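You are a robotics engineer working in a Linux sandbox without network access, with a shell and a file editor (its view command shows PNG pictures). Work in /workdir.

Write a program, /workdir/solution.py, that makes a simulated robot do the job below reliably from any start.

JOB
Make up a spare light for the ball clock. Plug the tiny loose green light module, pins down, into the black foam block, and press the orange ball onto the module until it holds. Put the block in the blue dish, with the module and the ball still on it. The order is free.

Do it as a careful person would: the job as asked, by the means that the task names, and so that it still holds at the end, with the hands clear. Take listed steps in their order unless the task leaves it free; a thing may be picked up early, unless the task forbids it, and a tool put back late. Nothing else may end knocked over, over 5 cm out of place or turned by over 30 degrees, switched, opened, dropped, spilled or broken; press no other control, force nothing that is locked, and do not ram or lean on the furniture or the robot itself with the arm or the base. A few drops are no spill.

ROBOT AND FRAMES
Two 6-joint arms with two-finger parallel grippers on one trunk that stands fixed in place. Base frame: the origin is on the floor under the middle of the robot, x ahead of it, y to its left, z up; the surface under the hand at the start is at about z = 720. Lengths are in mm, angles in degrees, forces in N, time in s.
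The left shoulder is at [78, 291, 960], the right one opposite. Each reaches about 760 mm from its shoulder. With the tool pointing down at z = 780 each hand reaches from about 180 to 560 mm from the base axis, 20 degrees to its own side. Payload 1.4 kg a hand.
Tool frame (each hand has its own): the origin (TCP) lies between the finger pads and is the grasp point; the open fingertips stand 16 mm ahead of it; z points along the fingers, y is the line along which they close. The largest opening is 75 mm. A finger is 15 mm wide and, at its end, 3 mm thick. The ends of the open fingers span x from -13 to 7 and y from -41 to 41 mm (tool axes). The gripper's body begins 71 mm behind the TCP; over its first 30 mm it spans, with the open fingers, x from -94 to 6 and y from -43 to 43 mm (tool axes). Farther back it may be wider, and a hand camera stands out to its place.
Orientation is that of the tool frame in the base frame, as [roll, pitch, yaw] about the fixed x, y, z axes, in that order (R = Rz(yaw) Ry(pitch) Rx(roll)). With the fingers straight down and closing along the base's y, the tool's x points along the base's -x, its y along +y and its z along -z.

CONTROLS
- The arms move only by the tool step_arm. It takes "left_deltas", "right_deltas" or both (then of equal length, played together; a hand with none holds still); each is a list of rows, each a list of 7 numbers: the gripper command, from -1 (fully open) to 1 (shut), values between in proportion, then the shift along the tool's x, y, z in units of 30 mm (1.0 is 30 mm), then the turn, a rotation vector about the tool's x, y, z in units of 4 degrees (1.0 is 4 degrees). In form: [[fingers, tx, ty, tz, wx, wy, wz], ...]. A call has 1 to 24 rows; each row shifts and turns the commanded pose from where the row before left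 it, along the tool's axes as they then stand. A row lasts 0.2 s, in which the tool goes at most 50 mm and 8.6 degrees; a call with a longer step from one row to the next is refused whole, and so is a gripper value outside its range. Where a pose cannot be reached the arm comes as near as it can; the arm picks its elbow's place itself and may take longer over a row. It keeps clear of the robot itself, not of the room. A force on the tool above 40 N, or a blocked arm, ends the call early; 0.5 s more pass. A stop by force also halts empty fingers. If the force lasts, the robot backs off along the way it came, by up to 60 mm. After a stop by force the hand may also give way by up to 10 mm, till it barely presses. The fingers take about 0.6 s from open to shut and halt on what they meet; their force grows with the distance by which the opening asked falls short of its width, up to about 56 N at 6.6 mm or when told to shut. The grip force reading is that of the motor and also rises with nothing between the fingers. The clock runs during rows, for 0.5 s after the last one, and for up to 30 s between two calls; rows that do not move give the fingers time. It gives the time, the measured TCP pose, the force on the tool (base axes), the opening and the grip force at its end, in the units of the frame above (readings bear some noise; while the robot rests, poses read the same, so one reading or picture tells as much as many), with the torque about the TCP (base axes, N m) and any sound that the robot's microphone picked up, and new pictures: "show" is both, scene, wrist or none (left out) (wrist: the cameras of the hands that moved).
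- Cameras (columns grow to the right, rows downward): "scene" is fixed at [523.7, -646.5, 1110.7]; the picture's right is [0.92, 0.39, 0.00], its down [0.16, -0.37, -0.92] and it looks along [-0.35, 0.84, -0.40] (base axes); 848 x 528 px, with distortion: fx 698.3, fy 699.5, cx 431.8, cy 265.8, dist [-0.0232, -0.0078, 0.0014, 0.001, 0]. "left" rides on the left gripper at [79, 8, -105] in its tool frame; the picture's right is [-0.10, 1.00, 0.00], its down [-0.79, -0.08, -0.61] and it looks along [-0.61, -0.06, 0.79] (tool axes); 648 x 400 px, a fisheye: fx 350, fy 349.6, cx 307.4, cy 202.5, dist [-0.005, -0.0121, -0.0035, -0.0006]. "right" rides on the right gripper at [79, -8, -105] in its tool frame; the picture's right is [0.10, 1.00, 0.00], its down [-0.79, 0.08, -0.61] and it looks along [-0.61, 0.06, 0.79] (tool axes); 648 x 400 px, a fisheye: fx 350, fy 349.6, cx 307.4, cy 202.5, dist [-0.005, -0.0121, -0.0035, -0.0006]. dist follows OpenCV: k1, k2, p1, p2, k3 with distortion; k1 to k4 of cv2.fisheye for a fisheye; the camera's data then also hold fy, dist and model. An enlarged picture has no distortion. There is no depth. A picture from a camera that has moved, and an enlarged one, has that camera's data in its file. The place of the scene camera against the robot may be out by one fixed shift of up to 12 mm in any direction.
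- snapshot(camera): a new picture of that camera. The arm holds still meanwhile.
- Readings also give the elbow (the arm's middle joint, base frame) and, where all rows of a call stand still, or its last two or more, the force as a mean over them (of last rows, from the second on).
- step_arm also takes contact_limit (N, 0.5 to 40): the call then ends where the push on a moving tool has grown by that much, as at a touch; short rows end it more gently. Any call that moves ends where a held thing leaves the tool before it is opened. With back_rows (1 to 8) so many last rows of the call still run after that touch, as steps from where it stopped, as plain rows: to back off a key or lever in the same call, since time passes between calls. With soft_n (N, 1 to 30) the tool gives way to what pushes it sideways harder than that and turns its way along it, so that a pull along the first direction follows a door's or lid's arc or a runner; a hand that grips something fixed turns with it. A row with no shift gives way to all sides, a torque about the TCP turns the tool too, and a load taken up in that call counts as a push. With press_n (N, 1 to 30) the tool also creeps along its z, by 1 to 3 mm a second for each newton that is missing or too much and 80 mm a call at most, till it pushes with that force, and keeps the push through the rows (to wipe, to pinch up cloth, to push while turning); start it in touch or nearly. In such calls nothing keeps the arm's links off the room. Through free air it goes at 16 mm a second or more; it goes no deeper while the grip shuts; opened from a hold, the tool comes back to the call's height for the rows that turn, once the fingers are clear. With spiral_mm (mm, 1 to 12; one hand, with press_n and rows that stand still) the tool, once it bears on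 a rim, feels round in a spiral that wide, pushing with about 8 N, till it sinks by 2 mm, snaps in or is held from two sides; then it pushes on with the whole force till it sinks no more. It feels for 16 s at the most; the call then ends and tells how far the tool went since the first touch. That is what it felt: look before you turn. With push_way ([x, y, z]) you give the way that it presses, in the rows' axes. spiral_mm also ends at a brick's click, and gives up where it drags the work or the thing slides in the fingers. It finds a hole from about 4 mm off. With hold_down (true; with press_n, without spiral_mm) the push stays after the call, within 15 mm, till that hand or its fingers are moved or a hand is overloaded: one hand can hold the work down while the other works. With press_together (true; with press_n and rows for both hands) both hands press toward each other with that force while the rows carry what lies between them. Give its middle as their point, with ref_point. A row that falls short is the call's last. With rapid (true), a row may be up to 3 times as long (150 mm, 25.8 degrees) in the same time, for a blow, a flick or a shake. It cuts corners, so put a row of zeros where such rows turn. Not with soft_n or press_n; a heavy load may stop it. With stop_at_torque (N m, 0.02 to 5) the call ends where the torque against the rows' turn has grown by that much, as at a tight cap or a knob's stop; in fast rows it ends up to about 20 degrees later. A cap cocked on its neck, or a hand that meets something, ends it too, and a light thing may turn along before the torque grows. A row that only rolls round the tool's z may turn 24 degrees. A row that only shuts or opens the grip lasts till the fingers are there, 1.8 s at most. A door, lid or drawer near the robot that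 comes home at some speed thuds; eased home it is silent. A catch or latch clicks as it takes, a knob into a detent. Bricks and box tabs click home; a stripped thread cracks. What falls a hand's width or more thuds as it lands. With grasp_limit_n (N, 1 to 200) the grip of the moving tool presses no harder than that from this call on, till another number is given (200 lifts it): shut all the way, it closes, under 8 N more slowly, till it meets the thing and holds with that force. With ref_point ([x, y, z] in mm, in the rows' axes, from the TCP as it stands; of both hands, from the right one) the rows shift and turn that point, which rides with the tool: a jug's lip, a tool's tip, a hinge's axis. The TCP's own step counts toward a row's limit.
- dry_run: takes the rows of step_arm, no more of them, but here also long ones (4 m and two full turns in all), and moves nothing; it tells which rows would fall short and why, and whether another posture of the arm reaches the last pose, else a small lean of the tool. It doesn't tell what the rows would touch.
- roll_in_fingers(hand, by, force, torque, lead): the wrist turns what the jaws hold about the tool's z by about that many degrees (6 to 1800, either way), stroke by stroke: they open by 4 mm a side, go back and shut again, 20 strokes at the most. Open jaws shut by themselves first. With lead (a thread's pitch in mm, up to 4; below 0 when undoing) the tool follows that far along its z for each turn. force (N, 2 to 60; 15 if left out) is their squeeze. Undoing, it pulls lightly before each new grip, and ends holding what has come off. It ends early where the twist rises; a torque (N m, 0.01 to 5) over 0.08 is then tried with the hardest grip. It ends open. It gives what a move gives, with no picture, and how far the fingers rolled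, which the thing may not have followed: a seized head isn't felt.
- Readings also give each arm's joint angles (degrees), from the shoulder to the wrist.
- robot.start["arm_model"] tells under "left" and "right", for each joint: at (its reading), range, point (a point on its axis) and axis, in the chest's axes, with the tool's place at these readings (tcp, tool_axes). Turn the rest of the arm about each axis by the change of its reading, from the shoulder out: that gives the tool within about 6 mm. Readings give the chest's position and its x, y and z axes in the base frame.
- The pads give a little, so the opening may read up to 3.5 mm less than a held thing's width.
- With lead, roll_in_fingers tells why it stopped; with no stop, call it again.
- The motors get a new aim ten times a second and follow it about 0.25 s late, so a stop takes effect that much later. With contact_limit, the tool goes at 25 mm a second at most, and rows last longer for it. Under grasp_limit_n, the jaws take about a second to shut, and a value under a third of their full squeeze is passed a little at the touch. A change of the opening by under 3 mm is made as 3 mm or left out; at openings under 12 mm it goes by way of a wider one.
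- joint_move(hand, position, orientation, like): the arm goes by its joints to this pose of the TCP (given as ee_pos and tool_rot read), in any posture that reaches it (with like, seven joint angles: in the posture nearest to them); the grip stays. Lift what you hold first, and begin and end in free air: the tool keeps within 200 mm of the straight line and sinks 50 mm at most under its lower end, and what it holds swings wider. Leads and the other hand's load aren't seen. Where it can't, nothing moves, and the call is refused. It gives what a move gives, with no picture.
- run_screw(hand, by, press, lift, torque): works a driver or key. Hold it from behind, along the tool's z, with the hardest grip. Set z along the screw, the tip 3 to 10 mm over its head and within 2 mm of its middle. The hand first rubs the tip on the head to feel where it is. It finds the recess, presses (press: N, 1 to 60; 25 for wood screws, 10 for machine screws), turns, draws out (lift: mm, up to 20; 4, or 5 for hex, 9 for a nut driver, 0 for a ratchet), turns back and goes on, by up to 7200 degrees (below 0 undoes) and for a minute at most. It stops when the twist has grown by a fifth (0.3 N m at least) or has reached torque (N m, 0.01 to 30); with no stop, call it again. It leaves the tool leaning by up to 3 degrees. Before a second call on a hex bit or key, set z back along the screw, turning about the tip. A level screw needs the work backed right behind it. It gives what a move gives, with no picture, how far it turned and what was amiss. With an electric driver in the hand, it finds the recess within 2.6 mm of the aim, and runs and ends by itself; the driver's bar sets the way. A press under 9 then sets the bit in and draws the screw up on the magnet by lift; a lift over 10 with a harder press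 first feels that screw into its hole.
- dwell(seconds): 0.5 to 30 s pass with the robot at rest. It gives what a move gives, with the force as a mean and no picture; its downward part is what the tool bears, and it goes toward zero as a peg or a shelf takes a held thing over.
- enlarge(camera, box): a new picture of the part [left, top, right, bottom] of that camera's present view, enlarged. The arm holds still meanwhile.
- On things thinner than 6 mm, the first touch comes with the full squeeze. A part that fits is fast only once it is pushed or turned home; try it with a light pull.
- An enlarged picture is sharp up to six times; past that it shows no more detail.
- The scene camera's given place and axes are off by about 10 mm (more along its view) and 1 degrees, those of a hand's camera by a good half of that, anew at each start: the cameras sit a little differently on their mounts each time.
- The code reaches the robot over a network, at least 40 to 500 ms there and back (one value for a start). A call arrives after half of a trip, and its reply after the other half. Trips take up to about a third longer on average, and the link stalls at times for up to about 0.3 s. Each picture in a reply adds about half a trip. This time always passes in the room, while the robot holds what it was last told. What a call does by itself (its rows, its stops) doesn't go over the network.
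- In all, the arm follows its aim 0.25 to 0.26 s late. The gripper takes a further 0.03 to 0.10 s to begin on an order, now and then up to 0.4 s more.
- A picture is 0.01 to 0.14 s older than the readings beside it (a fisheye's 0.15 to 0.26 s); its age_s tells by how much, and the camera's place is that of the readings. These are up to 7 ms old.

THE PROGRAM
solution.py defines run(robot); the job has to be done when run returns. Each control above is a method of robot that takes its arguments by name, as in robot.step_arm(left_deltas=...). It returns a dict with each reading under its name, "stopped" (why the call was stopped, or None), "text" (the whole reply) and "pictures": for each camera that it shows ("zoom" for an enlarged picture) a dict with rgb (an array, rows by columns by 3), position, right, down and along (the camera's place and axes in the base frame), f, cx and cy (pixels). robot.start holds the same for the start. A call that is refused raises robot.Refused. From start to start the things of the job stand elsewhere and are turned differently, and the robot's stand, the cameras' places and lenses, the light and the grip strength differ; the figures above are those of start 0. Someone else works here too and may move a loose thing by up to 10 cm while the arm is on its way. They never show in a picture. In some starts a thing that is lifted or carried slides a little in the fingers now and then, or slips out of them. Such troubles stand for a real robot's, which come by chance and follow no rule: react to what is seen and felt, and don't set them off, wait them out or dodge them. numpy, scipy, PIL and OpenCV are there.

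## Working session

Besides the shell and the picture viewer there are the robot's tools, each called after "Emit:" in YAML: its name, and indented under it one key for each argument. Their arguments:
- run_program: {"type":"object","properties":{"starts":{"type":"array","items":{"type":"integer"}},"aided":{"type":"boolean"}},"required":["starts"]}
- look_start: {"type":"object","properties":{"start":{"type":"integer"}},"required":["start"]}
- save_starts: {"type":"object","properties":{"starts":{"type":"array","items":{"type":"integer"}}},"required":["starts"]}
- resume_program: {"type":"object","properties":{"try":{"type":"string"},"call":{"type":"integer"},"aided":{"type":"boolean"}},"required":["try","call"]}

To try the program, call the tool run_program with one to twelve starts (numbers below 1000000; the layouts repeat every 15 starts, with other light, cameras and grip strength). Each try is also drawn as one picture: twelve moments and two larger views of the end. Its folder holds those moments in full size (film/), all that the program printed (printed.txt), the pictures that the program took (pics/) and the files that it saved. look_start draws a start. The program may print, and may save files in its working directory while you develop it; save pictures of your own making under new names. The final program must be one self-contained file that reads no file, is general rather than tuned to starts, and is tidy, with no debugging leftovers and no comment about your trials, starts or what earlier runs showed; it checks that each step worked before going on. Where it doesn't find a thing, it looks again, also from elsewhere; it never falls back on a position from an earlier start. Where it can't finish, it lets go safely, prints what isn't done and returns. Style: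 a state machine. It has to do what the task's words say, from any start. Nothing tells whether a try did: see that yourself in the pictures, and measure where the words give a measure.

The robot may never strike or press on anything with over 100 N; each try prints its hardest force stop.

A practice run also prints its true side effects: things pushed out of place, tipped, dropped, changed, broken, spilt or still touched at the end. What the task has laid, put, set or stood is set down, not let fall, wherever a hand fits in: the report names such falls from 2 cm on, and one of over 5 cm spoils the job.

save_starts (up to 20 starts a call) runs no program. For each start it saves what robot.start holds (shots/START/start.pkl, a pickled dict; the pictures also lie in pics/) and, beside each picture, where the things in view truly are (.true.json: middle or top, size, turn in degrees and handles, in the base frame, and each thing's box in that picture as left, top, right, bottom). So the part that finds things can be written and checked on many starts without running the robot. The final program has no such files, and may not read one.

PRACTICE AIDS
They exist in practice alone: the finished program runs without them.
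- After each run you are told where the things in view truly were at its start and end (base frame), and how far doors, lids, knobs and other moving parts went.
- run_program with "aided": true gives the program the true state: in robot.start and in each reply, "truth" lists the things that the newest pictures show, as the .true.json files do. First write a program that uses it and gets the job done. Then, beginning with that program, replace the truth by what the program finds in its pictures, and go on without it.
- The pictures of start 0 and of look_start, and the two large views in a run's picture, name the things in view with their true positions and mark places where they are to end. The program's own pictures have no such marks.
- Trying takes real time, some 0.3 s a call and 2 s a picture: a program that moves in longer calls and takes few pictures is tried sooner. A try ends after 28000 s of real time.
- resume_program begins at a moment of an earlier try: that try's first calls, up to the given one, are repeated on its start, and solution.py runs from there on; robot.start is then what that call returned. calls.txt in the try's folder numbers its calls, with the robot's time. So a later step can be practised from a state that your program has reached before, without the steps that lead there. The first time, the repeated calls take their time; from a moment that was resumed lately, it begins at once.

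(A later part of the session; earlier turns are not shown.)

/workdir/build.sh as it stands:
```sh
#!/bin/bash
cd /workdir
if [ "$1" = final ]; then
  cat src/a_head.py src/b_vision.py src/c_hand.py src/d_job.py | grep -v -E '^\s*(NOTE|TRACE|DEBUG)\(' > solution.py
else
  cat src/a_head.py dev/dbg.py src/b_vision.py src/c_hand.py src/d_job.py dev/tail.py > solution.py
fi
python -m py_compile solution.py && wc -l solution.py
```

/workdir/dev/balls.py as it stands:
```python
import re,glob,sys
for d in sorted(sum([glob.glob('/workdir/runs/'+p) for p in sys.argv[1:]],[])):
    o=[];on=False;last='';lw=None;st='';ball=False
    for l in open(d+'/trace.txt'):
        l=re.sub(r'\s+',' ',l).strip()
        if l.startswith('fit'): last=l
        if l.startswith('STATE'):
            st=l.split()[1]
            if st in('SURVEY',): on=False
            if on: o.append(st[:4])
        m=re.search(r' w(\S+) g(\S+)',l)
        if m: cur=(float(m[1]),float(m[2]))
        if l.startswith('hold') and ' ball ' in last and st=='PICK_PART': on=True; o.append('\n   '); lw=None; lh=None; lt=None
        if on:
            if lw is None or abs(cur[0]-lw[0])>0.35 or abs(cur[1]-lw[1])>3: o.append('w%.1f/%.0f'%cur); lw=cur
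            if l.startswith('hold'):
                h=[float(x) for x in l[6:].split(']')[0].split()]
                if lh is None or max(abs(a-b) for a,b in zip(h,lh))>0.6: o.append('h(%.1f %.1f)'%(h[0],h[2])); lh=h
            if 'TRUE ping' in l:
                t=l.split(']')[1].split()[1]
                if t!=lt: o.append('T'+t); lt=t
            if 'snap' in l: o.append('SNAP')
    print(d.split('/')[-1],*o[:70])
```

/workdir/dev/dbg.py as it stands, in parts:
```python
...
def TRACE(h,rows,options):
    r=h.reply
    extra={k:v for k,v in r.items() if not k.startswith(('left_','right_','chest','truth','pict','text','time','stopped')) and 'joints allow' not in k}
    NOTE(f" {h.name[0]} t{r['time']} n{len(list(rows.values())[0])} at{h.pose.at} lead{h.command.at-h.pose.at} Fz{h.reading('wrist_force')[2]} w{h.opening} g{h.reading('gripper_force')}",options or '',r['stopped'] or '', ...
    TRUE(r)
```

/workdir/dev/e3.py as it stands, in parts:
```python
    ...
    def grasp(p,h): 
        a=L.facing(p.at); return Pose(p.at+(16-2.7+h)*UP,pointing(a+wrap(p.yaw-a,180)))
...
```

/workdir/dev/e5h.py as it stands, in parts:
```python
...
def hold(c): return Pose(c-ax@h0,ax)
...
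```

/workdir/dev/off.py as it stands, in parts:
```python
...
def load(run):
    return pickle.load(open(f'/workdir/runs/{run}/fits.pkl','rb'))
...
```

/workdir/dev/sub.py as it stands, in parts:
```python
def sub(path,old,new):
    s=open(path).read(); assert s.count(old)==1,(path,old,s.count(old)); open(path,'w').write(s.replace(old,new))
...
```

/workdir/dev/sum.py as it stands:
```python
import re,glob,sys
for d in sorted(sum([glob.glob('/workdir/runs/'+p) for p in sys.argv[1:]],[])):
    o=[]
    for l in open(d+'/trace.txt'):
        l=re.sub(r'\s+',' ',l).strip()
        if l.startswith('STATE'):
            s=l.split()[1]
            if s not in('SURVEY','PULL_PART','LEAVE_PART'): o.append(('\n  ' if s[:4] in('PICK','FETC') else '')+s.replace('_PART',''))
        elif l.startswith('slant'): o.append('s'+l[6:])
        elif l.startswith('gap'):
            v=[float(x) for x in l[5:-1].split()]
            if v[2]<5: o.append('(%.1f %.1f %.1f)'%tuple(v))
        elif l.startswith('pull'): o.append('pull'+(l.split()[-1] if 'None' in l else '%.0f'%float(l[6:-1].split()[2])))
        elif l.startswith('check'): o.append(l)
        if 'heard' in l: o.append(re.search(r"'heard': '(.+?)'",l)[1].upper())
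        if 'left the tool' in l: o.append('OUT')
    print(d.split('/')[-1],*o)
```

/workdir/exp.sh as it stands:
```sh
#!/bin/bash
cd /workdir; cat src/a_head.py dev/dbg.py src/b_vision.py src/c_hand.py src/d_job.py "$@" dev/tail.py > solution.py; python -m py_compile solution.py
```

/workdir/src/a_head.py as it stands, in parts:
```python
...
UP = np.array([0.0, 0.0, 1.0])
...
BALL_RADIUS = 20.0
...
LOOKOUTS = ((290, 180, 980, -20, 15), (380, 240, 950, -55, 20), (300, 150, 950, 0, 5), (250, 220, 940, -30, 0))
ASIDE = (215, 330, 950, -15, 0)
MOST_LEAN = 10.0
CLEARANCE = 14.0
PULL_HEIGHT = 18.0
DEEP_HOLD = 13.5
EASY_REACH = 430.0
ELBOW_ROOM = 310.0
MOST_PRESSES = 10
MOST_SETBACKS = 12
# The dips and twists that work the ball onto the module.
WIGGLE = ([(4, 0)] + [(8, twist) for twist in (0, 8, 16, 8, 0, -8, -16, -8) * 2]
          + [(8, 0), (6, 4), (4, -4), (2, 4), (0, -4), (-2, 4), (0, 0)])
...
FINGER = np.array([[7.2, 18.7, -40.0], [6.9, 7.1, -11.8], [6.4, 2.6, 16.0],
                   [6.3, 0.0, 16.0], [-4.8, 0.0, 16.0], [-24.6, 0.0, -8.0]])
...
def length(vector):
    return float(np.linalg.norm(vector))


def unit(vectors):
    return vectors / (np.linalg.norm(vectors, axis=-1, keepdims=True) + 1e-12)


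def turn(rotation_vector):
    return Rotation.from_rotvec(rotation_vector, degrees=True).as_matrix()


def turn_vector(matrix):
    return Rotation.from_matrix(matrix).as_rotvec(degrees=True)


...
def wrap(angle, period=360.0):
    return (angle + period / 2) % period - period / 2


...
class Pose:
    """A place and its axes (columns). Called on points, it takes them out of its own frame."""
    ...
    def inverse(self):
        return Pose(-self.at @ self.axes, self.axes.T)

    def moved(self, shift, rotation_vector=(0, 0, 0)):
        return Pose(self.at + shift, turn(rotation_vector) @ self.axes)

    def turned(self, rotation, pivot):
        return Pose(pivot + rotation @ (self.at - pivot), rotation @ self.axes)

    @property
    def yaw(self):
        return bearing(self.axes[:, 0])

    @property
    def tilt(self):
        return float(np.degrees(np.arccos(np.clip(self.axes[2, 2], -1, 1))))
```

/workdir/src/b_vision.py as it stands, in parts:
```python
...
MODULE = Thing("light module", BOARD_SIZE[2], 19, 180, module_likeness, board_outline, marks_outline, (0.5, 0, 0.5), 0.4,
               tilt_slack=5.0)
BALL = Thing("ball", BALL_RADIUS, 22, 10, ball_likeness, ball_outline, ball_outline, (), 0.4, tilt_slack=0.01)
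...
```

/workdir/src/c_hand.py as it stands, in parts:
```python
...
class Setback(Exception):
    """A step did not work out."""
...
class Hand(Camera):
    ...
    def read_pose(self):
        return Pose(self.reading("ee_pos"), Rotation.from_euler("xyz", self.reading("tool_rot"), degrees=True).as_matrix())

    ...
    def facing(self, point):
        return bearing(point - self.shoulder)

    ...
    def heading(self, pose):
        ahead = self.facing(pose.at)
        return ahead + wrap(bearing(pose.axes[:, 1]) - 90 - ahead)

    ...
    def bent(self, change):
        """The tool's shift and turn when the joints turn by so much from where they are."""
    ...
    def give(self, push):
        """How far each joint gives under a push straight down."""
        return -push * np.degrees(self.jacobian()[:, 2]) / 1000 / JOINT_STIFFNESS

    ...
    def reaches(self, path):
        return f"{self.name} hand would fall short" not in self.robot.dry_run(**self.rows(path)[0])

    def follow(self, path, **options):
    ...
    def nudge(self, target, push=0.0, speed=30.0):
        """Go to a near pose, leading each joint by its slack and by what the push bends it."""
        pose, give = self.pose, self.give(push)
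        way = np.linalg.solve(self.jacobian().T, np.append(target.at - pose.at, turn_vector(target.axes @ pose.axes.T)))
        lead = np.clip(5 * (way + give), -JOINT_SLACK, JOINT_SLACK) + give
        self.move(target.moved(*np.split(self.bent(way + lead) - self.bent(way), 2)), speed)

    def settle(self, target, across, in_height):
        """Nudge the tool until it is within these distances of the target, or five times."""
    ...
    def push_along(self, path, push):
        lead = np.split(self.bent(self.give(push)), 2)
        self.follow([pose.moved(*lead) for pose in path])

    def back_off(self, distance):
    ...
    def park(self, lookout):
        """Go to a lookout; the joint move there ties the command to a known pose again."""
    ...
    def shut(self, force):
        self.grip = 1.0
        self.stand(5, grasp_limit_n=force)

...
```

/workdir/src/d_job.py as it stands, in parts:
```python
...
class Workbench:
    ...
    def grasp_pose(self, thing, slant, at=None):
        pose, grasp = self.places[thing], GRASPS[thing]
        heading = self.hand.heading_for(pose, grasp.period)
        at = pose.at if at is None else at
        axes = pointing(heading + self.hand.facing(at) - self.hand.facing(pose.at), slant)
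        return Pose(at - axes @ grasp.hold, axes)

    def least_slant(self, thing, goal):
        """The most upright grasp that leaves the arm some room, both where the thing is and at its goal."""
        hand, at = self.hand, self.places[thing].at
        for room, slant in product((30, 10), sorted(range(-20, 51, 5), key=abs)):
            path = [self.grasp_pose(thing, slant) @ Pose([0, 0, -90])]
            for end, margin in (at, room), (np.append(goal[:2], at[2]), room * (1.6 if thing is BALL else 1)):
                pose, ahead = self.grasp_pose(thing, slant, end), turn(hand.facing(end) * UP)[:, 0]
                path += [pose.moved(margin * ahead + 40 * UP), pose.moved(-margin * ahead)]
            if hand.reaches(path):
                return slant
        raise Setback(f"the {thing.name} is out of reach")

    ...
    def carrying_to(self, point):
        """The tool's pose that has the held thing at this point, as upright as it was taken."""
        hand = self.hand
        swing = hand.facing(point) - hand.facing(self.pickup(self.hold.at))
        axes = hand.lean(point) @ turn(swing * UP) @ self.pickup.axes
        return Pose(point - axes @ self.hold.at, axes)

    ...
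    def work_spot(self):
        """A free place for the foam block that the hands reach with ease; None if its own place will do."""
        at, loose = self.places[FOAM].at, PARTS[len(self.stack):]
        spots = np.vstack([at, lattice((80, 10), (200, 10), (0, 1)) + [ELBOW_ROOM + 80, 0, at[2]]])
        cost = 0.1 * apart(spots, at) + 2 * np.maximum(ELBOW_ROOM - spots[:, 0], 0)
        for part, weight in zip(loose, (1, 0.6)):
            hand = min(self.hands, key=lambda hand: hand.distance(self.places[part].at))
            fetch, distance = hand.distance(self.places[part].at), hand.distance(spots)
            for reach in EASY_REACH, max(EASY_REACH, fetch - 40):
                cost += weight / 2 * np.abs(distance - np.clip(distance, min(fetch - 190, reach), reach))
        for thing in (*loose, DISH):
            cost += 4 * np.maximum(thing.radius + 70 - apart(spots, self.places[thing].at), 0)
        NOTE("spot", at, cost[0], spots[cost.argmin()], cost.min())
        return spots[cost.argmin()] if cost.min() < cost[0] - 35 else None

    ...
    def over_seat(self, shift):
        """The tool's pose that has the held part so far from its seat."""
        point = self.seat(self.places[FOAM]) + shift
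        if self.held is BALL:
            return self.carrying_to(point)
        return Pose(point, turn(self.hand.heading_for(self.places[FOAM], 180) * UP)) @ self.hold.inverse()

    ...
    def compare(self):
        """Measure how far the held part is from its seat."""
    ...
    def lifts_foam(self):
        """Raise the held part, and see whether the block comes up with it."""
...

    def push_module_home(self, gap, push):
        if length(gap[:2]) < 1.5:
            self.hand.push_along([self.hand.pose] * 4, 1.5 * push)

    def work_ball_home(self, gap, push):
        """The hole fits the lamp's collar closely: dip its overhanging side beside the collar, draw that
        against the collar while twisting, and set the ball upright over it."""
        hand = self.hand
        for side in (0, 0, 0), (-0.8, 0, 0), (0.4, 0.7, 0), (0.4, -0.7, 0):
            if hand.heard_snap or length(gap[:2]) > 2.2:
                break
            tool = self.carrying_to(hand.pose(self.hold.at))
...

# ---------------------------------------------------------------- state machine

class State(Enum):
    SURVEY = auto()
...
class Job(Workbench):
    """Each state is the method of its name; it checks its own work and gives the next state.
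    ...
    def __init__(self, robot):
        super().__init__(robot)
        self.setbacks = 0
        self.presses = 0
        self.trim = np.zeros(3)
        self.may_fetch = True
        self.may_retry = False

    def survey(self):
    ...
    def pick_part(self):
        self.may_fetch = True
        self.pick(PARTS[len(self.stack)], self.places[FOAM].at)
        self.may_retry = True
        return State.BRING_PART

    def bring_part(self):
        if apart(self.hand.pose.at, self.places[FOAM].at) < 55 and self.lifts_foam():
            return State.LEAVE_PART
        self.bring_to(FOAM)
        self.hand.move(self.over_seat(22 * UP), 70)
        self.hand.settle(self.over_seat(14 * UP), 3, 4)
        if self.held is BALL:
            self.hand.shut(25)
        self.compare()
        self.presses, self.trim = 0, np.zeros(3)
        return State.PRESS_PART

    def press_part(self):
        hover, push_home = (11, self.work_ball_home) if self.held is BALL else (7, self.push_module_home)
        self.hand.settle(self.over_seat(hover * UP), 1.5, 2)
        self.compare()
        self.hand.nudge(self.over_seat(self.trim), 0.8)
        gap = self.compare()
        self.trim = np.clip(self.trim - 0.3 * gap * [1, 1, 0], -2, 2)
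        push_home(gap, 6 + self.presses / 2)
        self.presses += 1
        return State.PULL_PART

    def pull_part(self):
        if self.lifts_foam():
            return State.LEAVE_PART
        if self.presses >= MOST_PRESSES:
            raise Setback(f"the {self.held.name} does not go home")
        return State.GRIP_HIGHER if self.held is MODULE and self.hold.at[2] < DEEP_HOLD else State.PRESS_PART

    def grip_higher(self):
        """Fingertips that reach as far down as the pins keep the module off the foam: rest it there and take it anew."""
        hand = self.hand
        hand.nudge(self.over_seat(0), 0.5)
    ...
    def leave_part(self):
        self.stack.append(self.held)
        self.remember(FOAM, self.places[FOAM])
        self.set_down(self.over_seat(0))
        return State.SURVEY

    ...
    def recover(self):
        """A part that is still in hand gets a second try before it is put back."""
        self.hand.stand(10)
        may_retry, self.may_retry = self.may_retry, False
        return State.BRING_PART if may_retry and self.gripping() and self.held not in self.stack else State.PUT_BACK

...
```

```bash
cd /workdir && for d in runs/0*; do [ -f $d/trace.txt ] && grep -q "TRUE ping" $d/trace.txt && echo ${d#runs/}; done | cut -c1-3 | uniq -c | tr '\n' ' '; echo; python dev/balls.py '03[3-9]_*' '040_*' 2>&1 | sed 's/PULL LEAV.*//' | tr -d '\n' | sed 's/0[34][0-9]_start/\n&/g' | cut -c1-150 | grep BRIN
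```

```text
      3 033      12 034       1 035       8 036       3 037      12 038       1 040       1 042       5 043       5 046       1 047      12 048 
036_start11     w34.6/8 h(-4.1 5.9) BRIN T1 RECO BRIN RECO PUT_ T4 T5 w52.5/0 T1 T0     w34.9/8 h(-3.4 5.5) BRIN T1 h(-4.2 6.3) RECO BRIN RECO PUT_ w5
036_start6     w35.0/6 h(0.0 6.1) BRIN T1 w34.0/8 h(0.0 7.0) T0 T1 T0 w52.0/0
037_start1     w35.3/5 h(-3.5 5.6) BRIN T1 T2 w38.8/10 T1 w38.8/24 PRES PULL PRES SNAP 
037_start10     w35.6/4 h(-3.2 5.8) BRIN w34.2/8 T2 w33.8/9 T3 h(1.3 14.0) w38.9/9 w38.5/22 PRES PULL PRES SNAP 
037_start3     w35.8/4 h(-4.6 5.1) BRIN T1 w39.1/12 w39.2/7 w38.7/25 T0 PRES T1 SNAP T0 
038_start11     w34.6/8 h(-6.2 5.2) BRIN T1 T4 w39.0/10 T5 w39.0/6 T4 T5 w38.7/23 PRES h(-5.6 4.6) T4 SNAP 
038_start13     w35.5/5 h(-1.8 4.9) BRIN w34.7/7 T1 w34.3/8 w38.6/9 w39.0/10 w38.6/22 PRES SNAP T0 
038_start14     w34.2/9 h(-3.8 5.6) BRIN T0 T1 w39.0/10 T0 w38.7/24 PRES SNAP RECO LEAV w56.6/0
038_start16     w34.8/7 h(-4.8 4.6) BRIN T2 w39.2/9 w38.9/23 PRES SNAP T0 PULL T1 LEAV T0 w56.6/0
038_start18     w34.2/9 h(-3.3 6.0) BRIN T1 w38.7/11 w39.3/6 w38.7/24 PRES T0 T1 SNAP T0 
038_start19     w34.5/8 h(-5.1 2.1) BRIN T1 w39.1/8 T2 T1 w38.6/23 PRES SNAP T0 
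038_start20     w34.8/7 h(-4.6 5.6) BRIN T1 w38.9/10 T0 w38.7/24 PRES T1 PULL PRES T0 SNAP h(-2.7 3.8) PULL h(-4.1 5.0) LEAV w56.6/0
038_start21     w34.3/9 h(-3.2 5.8) BRIN T1 w38.9/8 T0 w38.8/22 PRES SNAP 
038_start22     w34.8/7 h(-6.1 2.5) BRIN T2 h(-6.7 3.0) w39.1/8 T3 T2 w39.0/24 PRES T1 h(-6.0 2.4) SNAP 
038_start23     w35.7/4 h(-3.1 5.5) BRIN T1 w38.6/11 w39.1/7 T0 w38.6/22 PRES T1 T0 h(-4.0 7.4) h(-2.8 5.1) SNAP 
038_start5     w34.7/8 h(-4.5 6.0) BRIN T0 T1 w38.8/9 T0 w38.8/24 PRES PULL PRES T1 T0 SNAP h(-4.0 5.3) 
038_start6     w34.0/9 h(1.7 5.9) BRIN T1 w35.2/4 w38.8/8 w38.5/22 PRES SNAP T0 PULL T1 LEAV w56.5/0 T0
```

```bash
cd /workdir && python - <<'E'
import json,glob
for s in range(15):
    seen={}
    for f in glob.glob(f'shots/{s}/pics/*.true.json'):
        d=json.load(open(f))
        for o in (d if isinstance(d,list) else d.get('things',d.get('truth',[]))):
            if o['centre'][0]<690: seen[o['name']]=o
    print(s,*[f"{n[:8]} {seen[n]['centre'][:2]} {seen[n].get('yaw')}" for n in ('black foam block','light module from the foam block','ping pong ball','blue dish') if n in seen])
E
grep -h -n "TRUE light" runs/048_start120/trace.txt; cat runs/048_start120/calls.txt | head -40
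```

```text
0 black fo [396.0, 63.0] -21.0 light mo [271.0, 194.0] 134.0 ping pon [480.0, -40.0] -90.0 blue dis [351.0, -160.0] -145.0
1 black fo [475.0, 58.0] -63.0 light mo [339.0, 164.0] 78.0 ping pon [530.0, -40.0] -90.0 blue dis [329.0, -182.0] -127.0
2 black fo [430.0, 14.0] 63.0 light mo [372.0, 194.0] 170.0 ping pon [480.0, -90.0] -90.0 blue dis [243.0, -95.0] 16.0
3 black fo [461.0, -111.0] -136.0 light mo [327.0, 45.0] 171.0 ping pon [530.0, -90.0] -90.0 blue dis [245.0, -114.0] -172.0
4 black fo [473.0, 59.0] 124.0 light mo [363.0, 260.0] 121.0 ping pon [480.0, -40.0] -90.0 blue dis [320.0, -106.0] -98.0
5 black fo [508.0, 105.0] 102.0 light mo [395.0, 76.0] -48.0 ping pon [580.0, -40.0] -90.0 blue dis [457.0, -146.0] 121.0
6 black fo [473.0, 29.0] -87.0 light mo [364.0, 250.0] -90.0 ping pon [530.0, -40.0] -90.0 blue dis [326.0, -244.0] -180.0
7 black fo [410.0, -49.0] 163.0 light mo [316.0, 189.0] -94.0 ping pon [480.0, -40.0] -90.0 blue dis [284.0, -76.0] -145.0
8 black fo [455.0, 63.0] -36.0 light mo [388.0, 216.0] -98.0 ping pon [530.0, 10.0] -90.0 blue dis [429.0, -92.0] -97.0
9 black fo [473.0, -2.0] 37.0 light mo [336.0, 193.0] -36.0 ping pon [530.0, -90.0] -90.0 blue dis [372.0, -262.0] 118.0
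10 black fo [523.0, 127.0] -55.0 light mo [389.0, 146.0] -15.0 ping pon [580.0, 10.0] -90.0 blue dis [362.0, 25.0] 68.0
11 black fo [436.0, 113.0] 2.0 light mo [337.0, 232.0] -139.0 ping pon [480.0, 10.0] -90.0 blue dis [374.0, -150.0] 38.0
12 black fo [483.0, -21.0] -161.0 light mo [284.0, 19.0] -122.0 ping pon [480.0, -90.0] -90.0 blue dis [366.0, -249.0] 3.0
13 black fo [449.0, -76.0] 8.0 light mo [291.0, 83.0] 115.0 ping pon [530.0, -40.0] -90.0 blue dis [378.0, -211.0] 33.0
14 black fo [494.0, 175.0] 75.0 light mo [367.0, 92.0] -17.0 ping pon [580.0, 10.0] -90.0 blue dis [332.0, -145.0] -64.0
2:      TRUE light module [271.0, 194.0, 724.0] 134.0 0 [720.0, 728.0]
33:      TRUE light module [209.0, 181.0, 724.0] 137.0 0 [720.0, 728.0]
40:      TRUE light module [178.0, 174.0, 724.0] 137.0 0 [720.0, 728.0]
1 0.2 s dry_run
2 3.1 s step_arm
3 4.1 s joint_move
4 4.4 s enlarge
5 5.0 s dry_run
6 7.1 s step_arm
7 8.1 s joint_move
8 8.5 s enlarge
9 9.1 s snapshot
10 9.6 s snapshot
11 10.1 s snapshot
12 11.8 s enlarge
13 13.6 s enlarge
14 15.0 s enlarge
15 16.1 s enlarge
16 16.9 s dry_run
17 17.3 s dry_run
18 19.4 s step_arm
19 20.4 s joint_move
20 20.7 s dry_run
21 21.1 s dry_run
22 23.5 s step_arm
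23 23.9 s snapshot
24 24.5 s enlarge
25 25.5 s dry_run
26 25.8 s dry_run
27 27.5 s step_arm
28 27.8 s snapshot
29 28.4 s enlarge
30 29.4 s enlarge
31 30.2 s snapshot
32 30.7 s snapshot
33 31.2 s snapshot
34 31.9 s enlarge
35 32.9 s dry_run
36 34.5 s step_arm
37 34.9 s dry_run
38 35.3 s dry_run
39 35.7 s dry_run
40 36.0 s dry_run
```

```bash
cd /workdir && cat > dev/e12.py <<'E'
def run(robot):
    J=Job(robot)
    for h in J.hands: h.park(ASIDE)
    for h in J.hands:
        J.hand=h; h.park(LOOKOUTS[0])
        for at in ((178,174),(185,235),(215,260),(215,200),(195,130),(190,20),(200,80),(240,250)):
            for yaw in (137,100,60,10):
                J.places[MODULE]=Pose([*at,723.1],turn(yaw*UP))
                out=''
                for slant in range(-45,51,5):
                    pose=J.grasp_pose(MODULE,slant); ahead=turn(h.facing(pose.at)*UP)[:,0]
                    c='.'
                    if h.reaches([pose]):
                        c='0'
                        if h.reaches([pose.moved(10*ahead+40*UP),pose.moved(-10*ahead)]):
                            c='1'
                            if h.reaches([pose @ Pose([0,0,-90])]): c='#'
                    out+=c+('|' if slant in(-5,0) else '')
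                print(h.name[0],at,yaw,'rel %4.0f'%wrap(h.heading(pose)-h.facing(pose.at)),out)
        h.park(ASIDE)
E
./exp.sh dev/e12.py
```

```text
(no output)
```

Emit:
run_program:
  starts: [120]
  aided: true

```text
start 120: the program ran to its end; ended at 631 s after 1738 calls; force stops 0; side effects: none; picture: runs/049_start120/film.png
truly, at the start (base frame, mm): black foam block middle [396.0, 63.0, 724.0], turned -21.0 degrees; light module from the foam block middle [271.0, 194.0, 724.0], turned 134.0 degrees; blue dish middle [351.0, -160.0, 731.0], turned -145.0 degrees; ping pong ball middle [480.0, -40.0, 740.0], turned -90.0 degrees; alkaline cell middle [468.0, 440.0, 729.0], turned -90.0 degrees; alkaline cell middle [488.0, 440.0, 729.0], turned -90.0 degrees; small cell tray middle [500.0, 440.0, 726.0], turned -90.0 degrees; sponge middle [500.0, 555.0, 736.0]; rechargeable cell middle [508.0, 440.0, 729.0], turned -90.0 degrees; rechargeable cell middle [528.0, 440.0, 729.0], turned -90.0 degrees; red flat cell tub middle [480.0, 655.0, 745.0], turned -90.0 degrees; tester contact slider middle [497.0, 279.0, 745.0], slid to -0.0 (shut 0.0, open 12.0); cell tester middle [515.0, 310.0, 733.0], turned -90.0 degrees; green carrier board middle [545.0, -355.0, 757.0], turned -86.0 degrees
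truly, at the end (base frame, mm): black foam block middle [396.0, 63.0, 724.0], turned -21.0 degrees; light module from the foam block middle [271.0, 194.0, 724.0], turned 134.0 degrees; blue dish middle [351.0, -160.0, 731.0], turned -145.0 degrees; tester contact slider middle [497.0, 279.0, 745.0], slid to -0.0 (shut 0.0, open 12.0); alkaline cell middle [468.0, 440.0, 729.0], turned -90.0 degrees; alkaline cell middle [488.0, 440.0, 729.0], turned -90.0 degrees; cell tester middle [515.0, 310.0, 733.0], turned -90.0 degrees; green carrier board middle [545.0, -355.0, 757.0], turned -86.0 degrees; small cell tray middle [500.0, 440.0, 726.0], turned -90.0 degrees; rechargeable cell middle [508.0, 440.0, 729.0], turned -90.0 degrees; rechargeable cell middle [528.0, 440.0, 729.0], turned -90.0 degrees; sponge middle [500.0, 555.0, 736.0]; ping pong ball middle [480.0, -40.0, 740.0], turned -90.0 degrees; soldering iron middle [641.0, -465.0, 787.0], turned 0.0 degrees
truly, parts that move: tester contact slider slides from 0 (shut) to 12 (open) mm: -0 at the start, -0 to -0 on the way, -0 at the end
, 200) 137 rel  -11 #######0.|.|..........
l (215, 200) 100 rel  -50 ########0|0|000000000.
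l (215, 200) 60 rel  -90 .........|.|.......0..
l (215, 200) 10 rel   45 #######..|.|..........
l (195, 130) 137 rel    9 1######..|.|..........
l (195, 130) 100 rel  -30 00.......|.|..........
l (195, 130) 60 rel  -71 .........|.|..........
l (195, 130) 10 rel   64 #######..|.|..........
l (190, 20) 137 rel   23 .011###..|.|..........
l (190, 20) 100 rel  -15 .........|.|..........
l (190, 20) 60 rel  -56 .........|.|..........
l (190, 20) 10 rel   77 #######..|.|..........
l (200, 80) 137 rel   15 11#####..|.|..........
l (200, 80) 100 rel  -23 0000.....|.|..........
l (200, 80) 60 rel  -64 .........|.|..........
l (200, 80) 10 rel   70 #######..|.|..........
l (240, 250) 137 rel  -29 #########|0|..........
l (240, 250) 100 rel  -67 #########|#|########11
l (240, 250) 60 rel   79 #########|#|0.........
l (240, 250) 10 rel   27 ########.|.|..........
r (178, 174) 137 rel   62 .........|.|..........
r (178, 174) 100 rel   24 .........|.|..........
r (178, 174) 60 rel  -16 .........|.|..........
r (178, 174) 10 rel  -67 .........|.|..........
r (185, 235) 137 rel   61 .........|.|..........
r (185, 235) 100 rel   24 .........|.|..........
r (185, 235) 60 rel  -17 .........|.|..........
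r (185, 235) 10 rel  -68 .........|.|..........
r (215, 260) 137 rel   63 .........|.|.......0##
r (215, 260) 100 rel   26 .........|.|......0###
r (215, 260) 60 rel  -15 .........|.|..........
r (215, 260) 10 rel  -65 .........|.|..........
r (215, 200) 137 rel   65 .........|.|.......0##
r (215, 200) 100 rel   28 .........|.|.....000##
r (215, 200) 60 rel  -13 .........|.|..........
r (215, 200) 10 rel  -64 .........|.|..........
r (195, 130) 137 rel   66 .........|.|..........
r (195, 130) 100 rel   28 .........|.|..........
r (195, 130) 60 rel  -13 .........|.|..........
r (195, 130) 10 rel  -64 ....01#..|.|..........
r (190, 20) 137 rel   71 .........|.|..........
r (190, 20) 100 rel   33 .........|.|..........
r (190, 20) 60 rel   -8 ...00....|.|..........
r (190, 20) 10 rel  -59 111####..|.|..........
r (200, 80) 137 rel   69 .........|.|.........0
r (200, 80) 100 rel   31 .........|.|..........
r (200, 80) 60 rel  -10 .....010.|.|..........
r (200, 80) 10 rel  -61 ..011##..|.|..........
r (240, 250) 137 rel   66 .........|.|......00##
r (240, 250) 100 rel   29 .........|.|....00####
r (240, 250) 60 rel  -12 .........|.|..........
r (240, 250) 10 rel  -63 .........|.|..........
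```

```bash
cd /workdir && head -13 runs/049_start120/printed.txt; python - <<'E'
import pickle
s=pickle.load(open('shots/0/start.pkl','rb'))
m=s['arm_model']['left']
for k in m: print(k,m[k])
E
```

```text
l (178, 174) 137 rel    4 ####0....|.|..........
l (178, 174) 100 rel  -35 .........|.|..........
l (178, 174) 60 rel  -76 .........|.|..........
l (178, 174) 10 rel   60 #######..|.|..........
l (185, 235) 137 rel  -17 #####00..|.|..........
l (185, 235) 100 rel  -56 .........|.|..........
l (185, 235) 60 rel   92 ##00.....|.|..........
l (185, 235) 10 rel   40 #######..|.|..........
l (215, 260) 137 rel  -30 #######0.|.|..........
l (215, 260) 100 rel  -69 #######00|0|000000000.
l (215, 260) 60 rel   78 #######0.|.|..........
l (215, 260) 10 rel   26 #######..|.|..........
l (215, 200) 137 rel  -11 #######0.|.|..........
at [26.42, 7.44, 0.0, 93.94, 78.36, 89.68, 26.32]
range [[-148.0, 173.0], [-88.0, 118.0], [0.0, 0.0], [2.0, 175.0], [-88.0, 88.0], [2.0, 178.0], [-118.0, 118.0]]
point [[60.0, 300.0, -40.9], [77.9, 291.1, 0.0], [77.9, 291.1, 0.0], [108.5, 275.9, 261.8], [334.2, 163.7, 272.2], [369.9, 146.0, 198.4], [334.6, 163.4, 162.9]]
axis [[0.0, 0.0, -1.0], [0.4449, 0.8956, 0.0], [0.0, 0.0, 0.0], [0.4449, 0.8956, 0.0], [0.4449, 0.8956, 0.0], [0.8956, -0.4449, 0.0044], [-0.0015, 0.007, 1.0]]
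slides [False, False, False, False, False, False, False]
tcp [290.8, 162.5, 31.9]
tool_axes [[-1.0, 0.0018, -0.0015], [0.0018, 1.0, -0.007], [0.0015, -0.007, -1.0]]
```

View /workdir/start0/pics/000_scene.png

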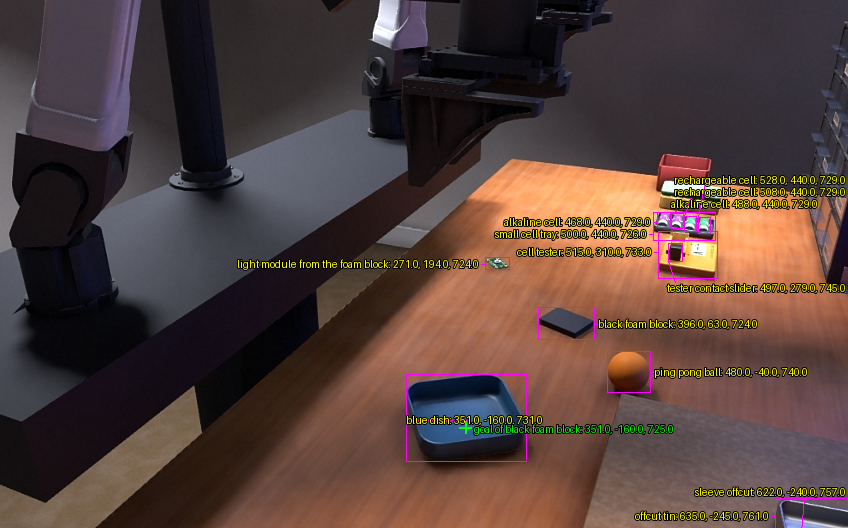

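```bash
cd /workdir && python dev/sum.py '03[7-9]_*' '040_*' '043_*' | grep -B1 PICK_LIGHT | grep "PRESS" | sed 's/.*BRING//' | cut -c1-200; grep -n "step_arm" runs/048_start115/calls.txt | awk '$2>150 && $2<196' | tr '\n' ';'
```

```text
 PRESS (-2.9 1.1 3.9) pull13 PRESS (-0.7 0.2 1.3) SNAP (0.4 -0.2 -0.7) pull-0 
 PRESS (-3.1 0.8 4.3) pull15 PRESS (-1.0 0.2 1.8) SNAP (-0.7 -1.1 1.1) pull-3 
 PRESS (-1.8 -0.6 1.9) SNAP (-0.6 -0.2 -0.1) pull0 
 PRESS (-2.0 0.6 1.7) SNAP (-0.7 1.6 -0.9) pull-2 
 PRESS (-1.3 0.0 1.5) SNAP (-0.4 -0.2 -0.3) pull0 
 PRESS (-0.3 0.4 1.7) SNAP RECOVER pull0 
 PRESS (-0.7 -0.2 1.7) SNAP (0.3 0.2 -0.5) pull0 
 PRESS (-1.7 0.3 1.6) SNAP (-0.5 0.2 -0.3) pull0 
 PRESS (-1.1 0.0 1.7) SNAP (-0.5 0.1 -0.0) pull1 
 PRESS (-3.0 0.4 3.9) pull17 PRESS (-0.5 -0.1 1.3) SNAP (-1.8 0.0 0.1) pull-0 
 PRESS (-0.7 0.1 1.2) SNAP (0.1 0.0 -0.4) pull-0 
 PRESS (-1.1 0.2 2.1) SNAP (-0.5 -0.1 0.1) pull-5 
 PRESS (-1.4 -0.8 1.6) SNAP (-0.2 -0.0 -0.1) pull0 
 PRESS (-2.7 -0.2 3.9) pull15 PRESS (-0.5 -0.1 1.3) SNAP (-0.0 0.1 -0.3) pull-0 
 PRESS (-0.6 0.2 1.1) SNAP (-0.0 0.2 -0.4) pull-0 
 PRESS (0.3 -0.2 1.4) SNAP (0.5 0.1 -0.4) pull-0 
 PRESS (-3.7 -0.7 4.4) pull16 PRESS (0.4 0.1 1.7) (-0.4 -0.1 1.7) SNAP (-0.1 0.3 -0.1) pull0 
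 PRESS (-0.9 -0.3 1.9) SNAP (-0.5 -1.7 -0.4) pull0 
 PRESS (-0.7 0.6 1.6) SNAP (0.2 1.1 -0.8) pull-1 
223:223 150.3 s step_arm;225:225 151.5 s step_arm;227:227 154.4 s step_arm;231:231 157.4 s step_arm;233:233 161.1 s step_arm;238:238 164.3 s step_arm;240:240 166.7 s step_arm;242:242 167.8 s step_arm;244:244 169.3 s step_arm;246:246 171.1 s step_arm;249:249 173.0 s step_arm;251:251 174.2 s step_arm;254:254 176.3 s step_arm;257:257 179.1 s step_arm;260:260 181.4 s step_arm;262:262 182.8 s step_arm;265:265 185.2 s step_arm;268:268 191.3 s step_arm;271:271 194.6 s step_arm;
```

```bash
cd /workdir && awk '/STATE PUT_BACK/{n++} n==2' runs/048_start113/trace.txt | head -32 | cut -c1-120 | grep -v fit
```

```text
STATE PUT_BACK
 l t285.4 n7 at[308.  139.2 778.4] lead[ 3.2 -1.8  3.9] Fz-1.7 w38.6 g22.1   
      TRUE black foam b [312.0, 141.0, 724.0] -39.0 0 [720.0, 728.0]
      TRUE light module [312.0, 141.0, 732.0] -39.0 0 [728.0, 736.0]
      TRUE ping pong ba [312.0, 140.0, 777.0] -95.0 1 [756.0, 797.0]
 l t289.9 n19 at[526.2   5.1 782.8] lead[ 0.4  3.  -4.4] Fz0.1 w38.6 g22.1   
      TRUE ping pong ba [530.0, 7.0, 778.0] -97.0 5 [756.0, 800.0]
 l t292.0 n7 at[525.2   8.2 750. ] lead[-0.7  3.1 -6.8] Fz1.1 w38.6 g21.8   
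      TRUE ping pong ba [529.0, 10.0, 745.0] -96.0 5 [723.0, 767.0]
 l t293.3 n3 at[525.1   8.1 744.5] lead[ -2.    4.1 -11.6] Fz1.7 w38.6 g22.0   
      TRUE ping pong ba [529.0, 10.0, 740.0] -96.0 5 [718.0, 762.0]
 l t294.4 n2 at[525.2   8.1 744.3] lead[ -2.1   4.1 -14.4] Fz4.6 w38.6 g22.3   
 l t296.2 n3 at[525.4   7.6 745.2] lead[ -2.3   4.6 -15.3] Fz0.3 w56.7 g0.2   
      TRUE ping pong ba [531.0, 11.0, 740.0] -96.0 0 [720.0, 760.0]
 l t298.7 n9 at[507.5  20.2 809.2] lead[0.2 1.3 7.3] Fz-1.1 w56.7 g0.0   
STATE SURVEY
 l t301.2 n9 at[382.9 237.8 949.2] lead[-2.9  2.2  0.8] Fz0.5 w56.7 g0.1   
 l t302.0 n0 at[382.6 238.8 949. ] lead[-2.6  1.2  1. ] Fz1.1 w56.7 g0.0   
 r t304.5 n9 at[ 377.3 -242.5  949.5] lead[2.7 2.5 0.5] Fz-1.5 w38.1 g0.1   
 r t305.3 n0 at[ 377.3 -242.5  949.5] lead[2.7 2.5 0.5] Fz-1.1 w38.1 g0.2   
locate foam block [('l', array([313.2, 137.3]), 1.0), ('r', array([326.2, 193.3]), 0.75), ('r', array([ 164.1, -117.9]),
found foam block left [314.4 143.2 728. ]
locate ball [('l', array([524.5,   9.5]), 0.97), ('l', array([525. ,   8.6]), 0.97), ('r', array([556.7,  44.4]), 0.96),
found ball left [527.9   7.2 740. ]
locate dish [('l', array([423.8, -97.4]), 0.85), ('r', array([450.9, -63.2]), 0.98), ('s', array([422.4, -82.1]), 0.95),
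found dish right [444.4 -77.5 742. ]
spot [314.4 143.2 728. ] 63.12177000024326 [370. 110. 728.] 6.471206757288522
STATE FETCH_FOAM
```

```bash
cd /workdir && python - <<'E'
exec(open('dev/sub.py').read())
s=open('dev/dbg.py').read()
s=s.replace("lead{h.command.at-h.pose.at} ","lead{h.command.at-h.pose.at} rot{turn_vector(h.command.axes@h.read_pose.axes.T)@turn(h.facing(h.pose.at)*UP)} ")
open('dev/dbg.py','w').write(s)
sub(d,'''        return Pose(at - axes @ grasp.hold, axes)

    def least''','''        tool = Pose(at - axes @ grasp.hold, axes)
        return tool.moved(max(0.0, at[2] - thing.height + TIP_GAP - tool(FINGER)[:, 2].min()) * UP)

    def least''')
sub(a,'CLEARANCE = 14.0\n','CLEARANCE = 14.0\nTIP_GAP = 0.4\n')
sub(a,'DEEP_HOLD = 13.5\n','DEEP_HOLD = 2.5\n')
sub(d,'''        return State.GRIP_HIGHER if self.held is MODULE and self.hold.at[2] < DEEP_HOLD else State.PRESS_PART
''','''        deep = self.held is MODULE and -self.hold.inverse()(FINGER)[:, 2].min() > DEEP_HOLD
        return State.GRIP_HIGHER if deep else State.PRESS_PART
''')
sub(d,'product((30, 10), sorted(range(-20, 51, 5), key=abs))','product((30, 10, 0), sorted(range(-25, 51, 5), key=abs))')
sub(d,'self.hand.shut(25)','self.hand.shut(45)')
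sub(a,'EASY_REACH = 430.0\n','NEAR_REACH, EASY_REACH = 340.0, 430.0\n')
sub(d,'''            for reach in EASY_REACH, max''','''            cost += 2 * np.maximum(NEAR_REACH - distance, 0)
            for reach in EASY_REACH, max''')
sub(c,'''        lead = np.split(self.bent(self.give(push)), 2)
        self.follow([pose.moved(*lead) for pose in path])
''','''        lead = self.bent(self.give(push)).reshape(2, 3)
        self.follow([path[0].moved(*lead / 2)] + [pose.moved(*lead) for pose in path])
''')
E
cat dev/sub.py; grep -n WIGGLE -A1 src/a_head.py; python -c "
W=([(4, 0)] + [(8, twist) for twist in (0, 8, 16, 8, 0, -8, -16, -8) * 2]
          + [(8, 0), (6, 4), (4, -4), (2, 4), (0, -4), (-2, 4), (0, 0)]);print(len(W))"; grep -h "^hold" runs/048_start1*/trace.txt | awk '{gsub(/[][]/," ")} $4>11 {print $5,$6,$7}' | sort | uniq | shuf -n 12
```

```text
def sub(path,old,new):
    s=open(path).read(); assert s.count(old)==1,(path,old,s.count(old)); open(path,'w').write(s.replace(old,new))
a,b,c,d='src/a_head.py','src/b_vision.py','src/c_hand.py','src/d_job.py'
46:WIGGLE = ([(4, 0)] + [(8, twist) for twist in (0, 8, 16, 8, 0, -8, -16, -8) * 2]
47-          + [(8, 0), (6, 4), (4, -4), (2, 4), (0, -4), (-2, 4), (0, 0)])
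24
-0.2 179.9 0.2
-0.2 -180. 0.1
-0.3 -179.1 1.3
0.1 179.9 0.1
0.2 179.4 -0.4
0. 180. -0.4
0.6 -179.4 -0.4
0.2 179.7 0.1
0.4 179.5 0.
0.1 -179.9 -0.
0.2 179.5 -0.5
0.1 179.8 0.1
```

```bash
cd /workdir && python - <<'E'
exec(open('dev/sub.py').read())
sub(c,'''        self.follow([path[0].moved(*lead / 2)] + [pose.moved(*lead) for pose in path])
''','''        self.follow([path[0].moved(*lead / 2)] + [pose.moved(*lead) for pose in path[1:]])
''')
sub(c,'''    @property
    def heard_snap(self):
        return "snap" in str(self.reply.get("heard"))

''','')
s=open(d).read()
i=s.index("    def push_module_home"); j=s.index("\n\n# ---------------------------------------------------------------- state machine")
s=s[:i]+'''    def push_module_home(self, gap, push):
        self.hand.push_along([self.hand.pose] * 5, 1.5 * push)

    def work_ball_home(self, gap, push):
        """The hole fits the lamp's collar closely: dip its overhanging side beside the collar, draw that
        against the collar while twisting, and set the ball upright over it."""
        tool = self.carrying_to(self.hand.pose(self.hold.at))
        hole, over = tool(self.hold.at) - BALL_RADIUS * UP, unit(gap * [1, 1, 0])
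        self.hand.push_along([tool.turned(turn(dip * np.cross(UP, over)) @ turn(twist * UP), hole).moved(-5 * over)
                              for dip, twist in WIGGLE], push)
'''+s[j:]
open(d,'w').write(s)
sub(d,'''        self.presses = 0
        self.trim''','''        self.landings = 0       # how often the part was set on its seat since it was brought there
        self.pushes = 0         # how often it was pushed there, in all
        self.trim''')
sub(d,"self.presses, self.trim = 0, np.zeros(3)","self.landings, self.trim = 0, np.zeros(3)")
s=open(d).read()
i=s.index("    def press_part"); j=s.index("        deep = self.held")
s=s[:i]+'''    def press_part(self):
        hover, play, push_home = (11, 2.2, self.work_ball_home) if self.held is BALL else (7, 1.5, self.push_module_home)
        self.hand.settle(self.over_seat(hover * UP), 1.5, 2)
        self.compare()
        self.hand.nudge(self.over_seat(self.trim), 0.8)
        gap = self.compare()
        self.trim = np.clip(self.trim - 0.3 * gap * [1, 1, 0], -2, 2)
        self.patience -= 1
        if length(gap[:2]) < play:
            self.patience -= 3
            push_home(gap, self.push)
            self.push = min(self.push + 1, MOST_PUSH)
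        return State.PULL_PART

    def pull_part(self):
        if self.lifts_foam():
            return State.LEAVE_PART
        if self.patience <= 0:
            self.may_retry = False
            raise Setback(f"the {self.held.name} does not go home")
'''+s[j:]
open(d,'w').write(s)
sub(d,'''        self.landings = 0       # how often the part was set on its seat since it was brought there
        self.pushes = 0         # how often it was pushed there, in all
''','''        self.patience = 0       # when it is used up, the part is put back, where it rights itself, and taken anew
        self.push = FIRST_PUSH
''')
sub(d,"self.landings, self.trim = 0, np.zeros(3)","self.trim = np.zeros(3)")
sub(d,'''        self.may_retry = False
            raise''' if False else '''            self.may_retry = False
''','')
sub(d,"        self.may_retry = False\n","")
sub(d,"        self.may_retry = True\n","        self.patience = PATIENCE\n")
sub(d,'''        may_retry, self.may_retry = self.may_retry, False
        return State.BRING_PART if may_retry and''','''        self.patience -= 3
        return State.BRING_PART if self.patience > 0 and''')
sub(d,'"""A part that is still in hand gets a second try before it is put back."""','"""A part that is still in hand gets another try before it is put back."""')
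sub(d,'''        self.stack.append(self.held)
''','''        self.stack.append(self.held)
        self.push = FIRST_PUSH
''')
sub(a,"MOST_PRESSES = 10\n","FIRST_PUSH, MOST_PUSH = 6.0, 11.0\nPATIENCE = 8\n")
E
./build.sh
```

```text
1159 solution.py
```

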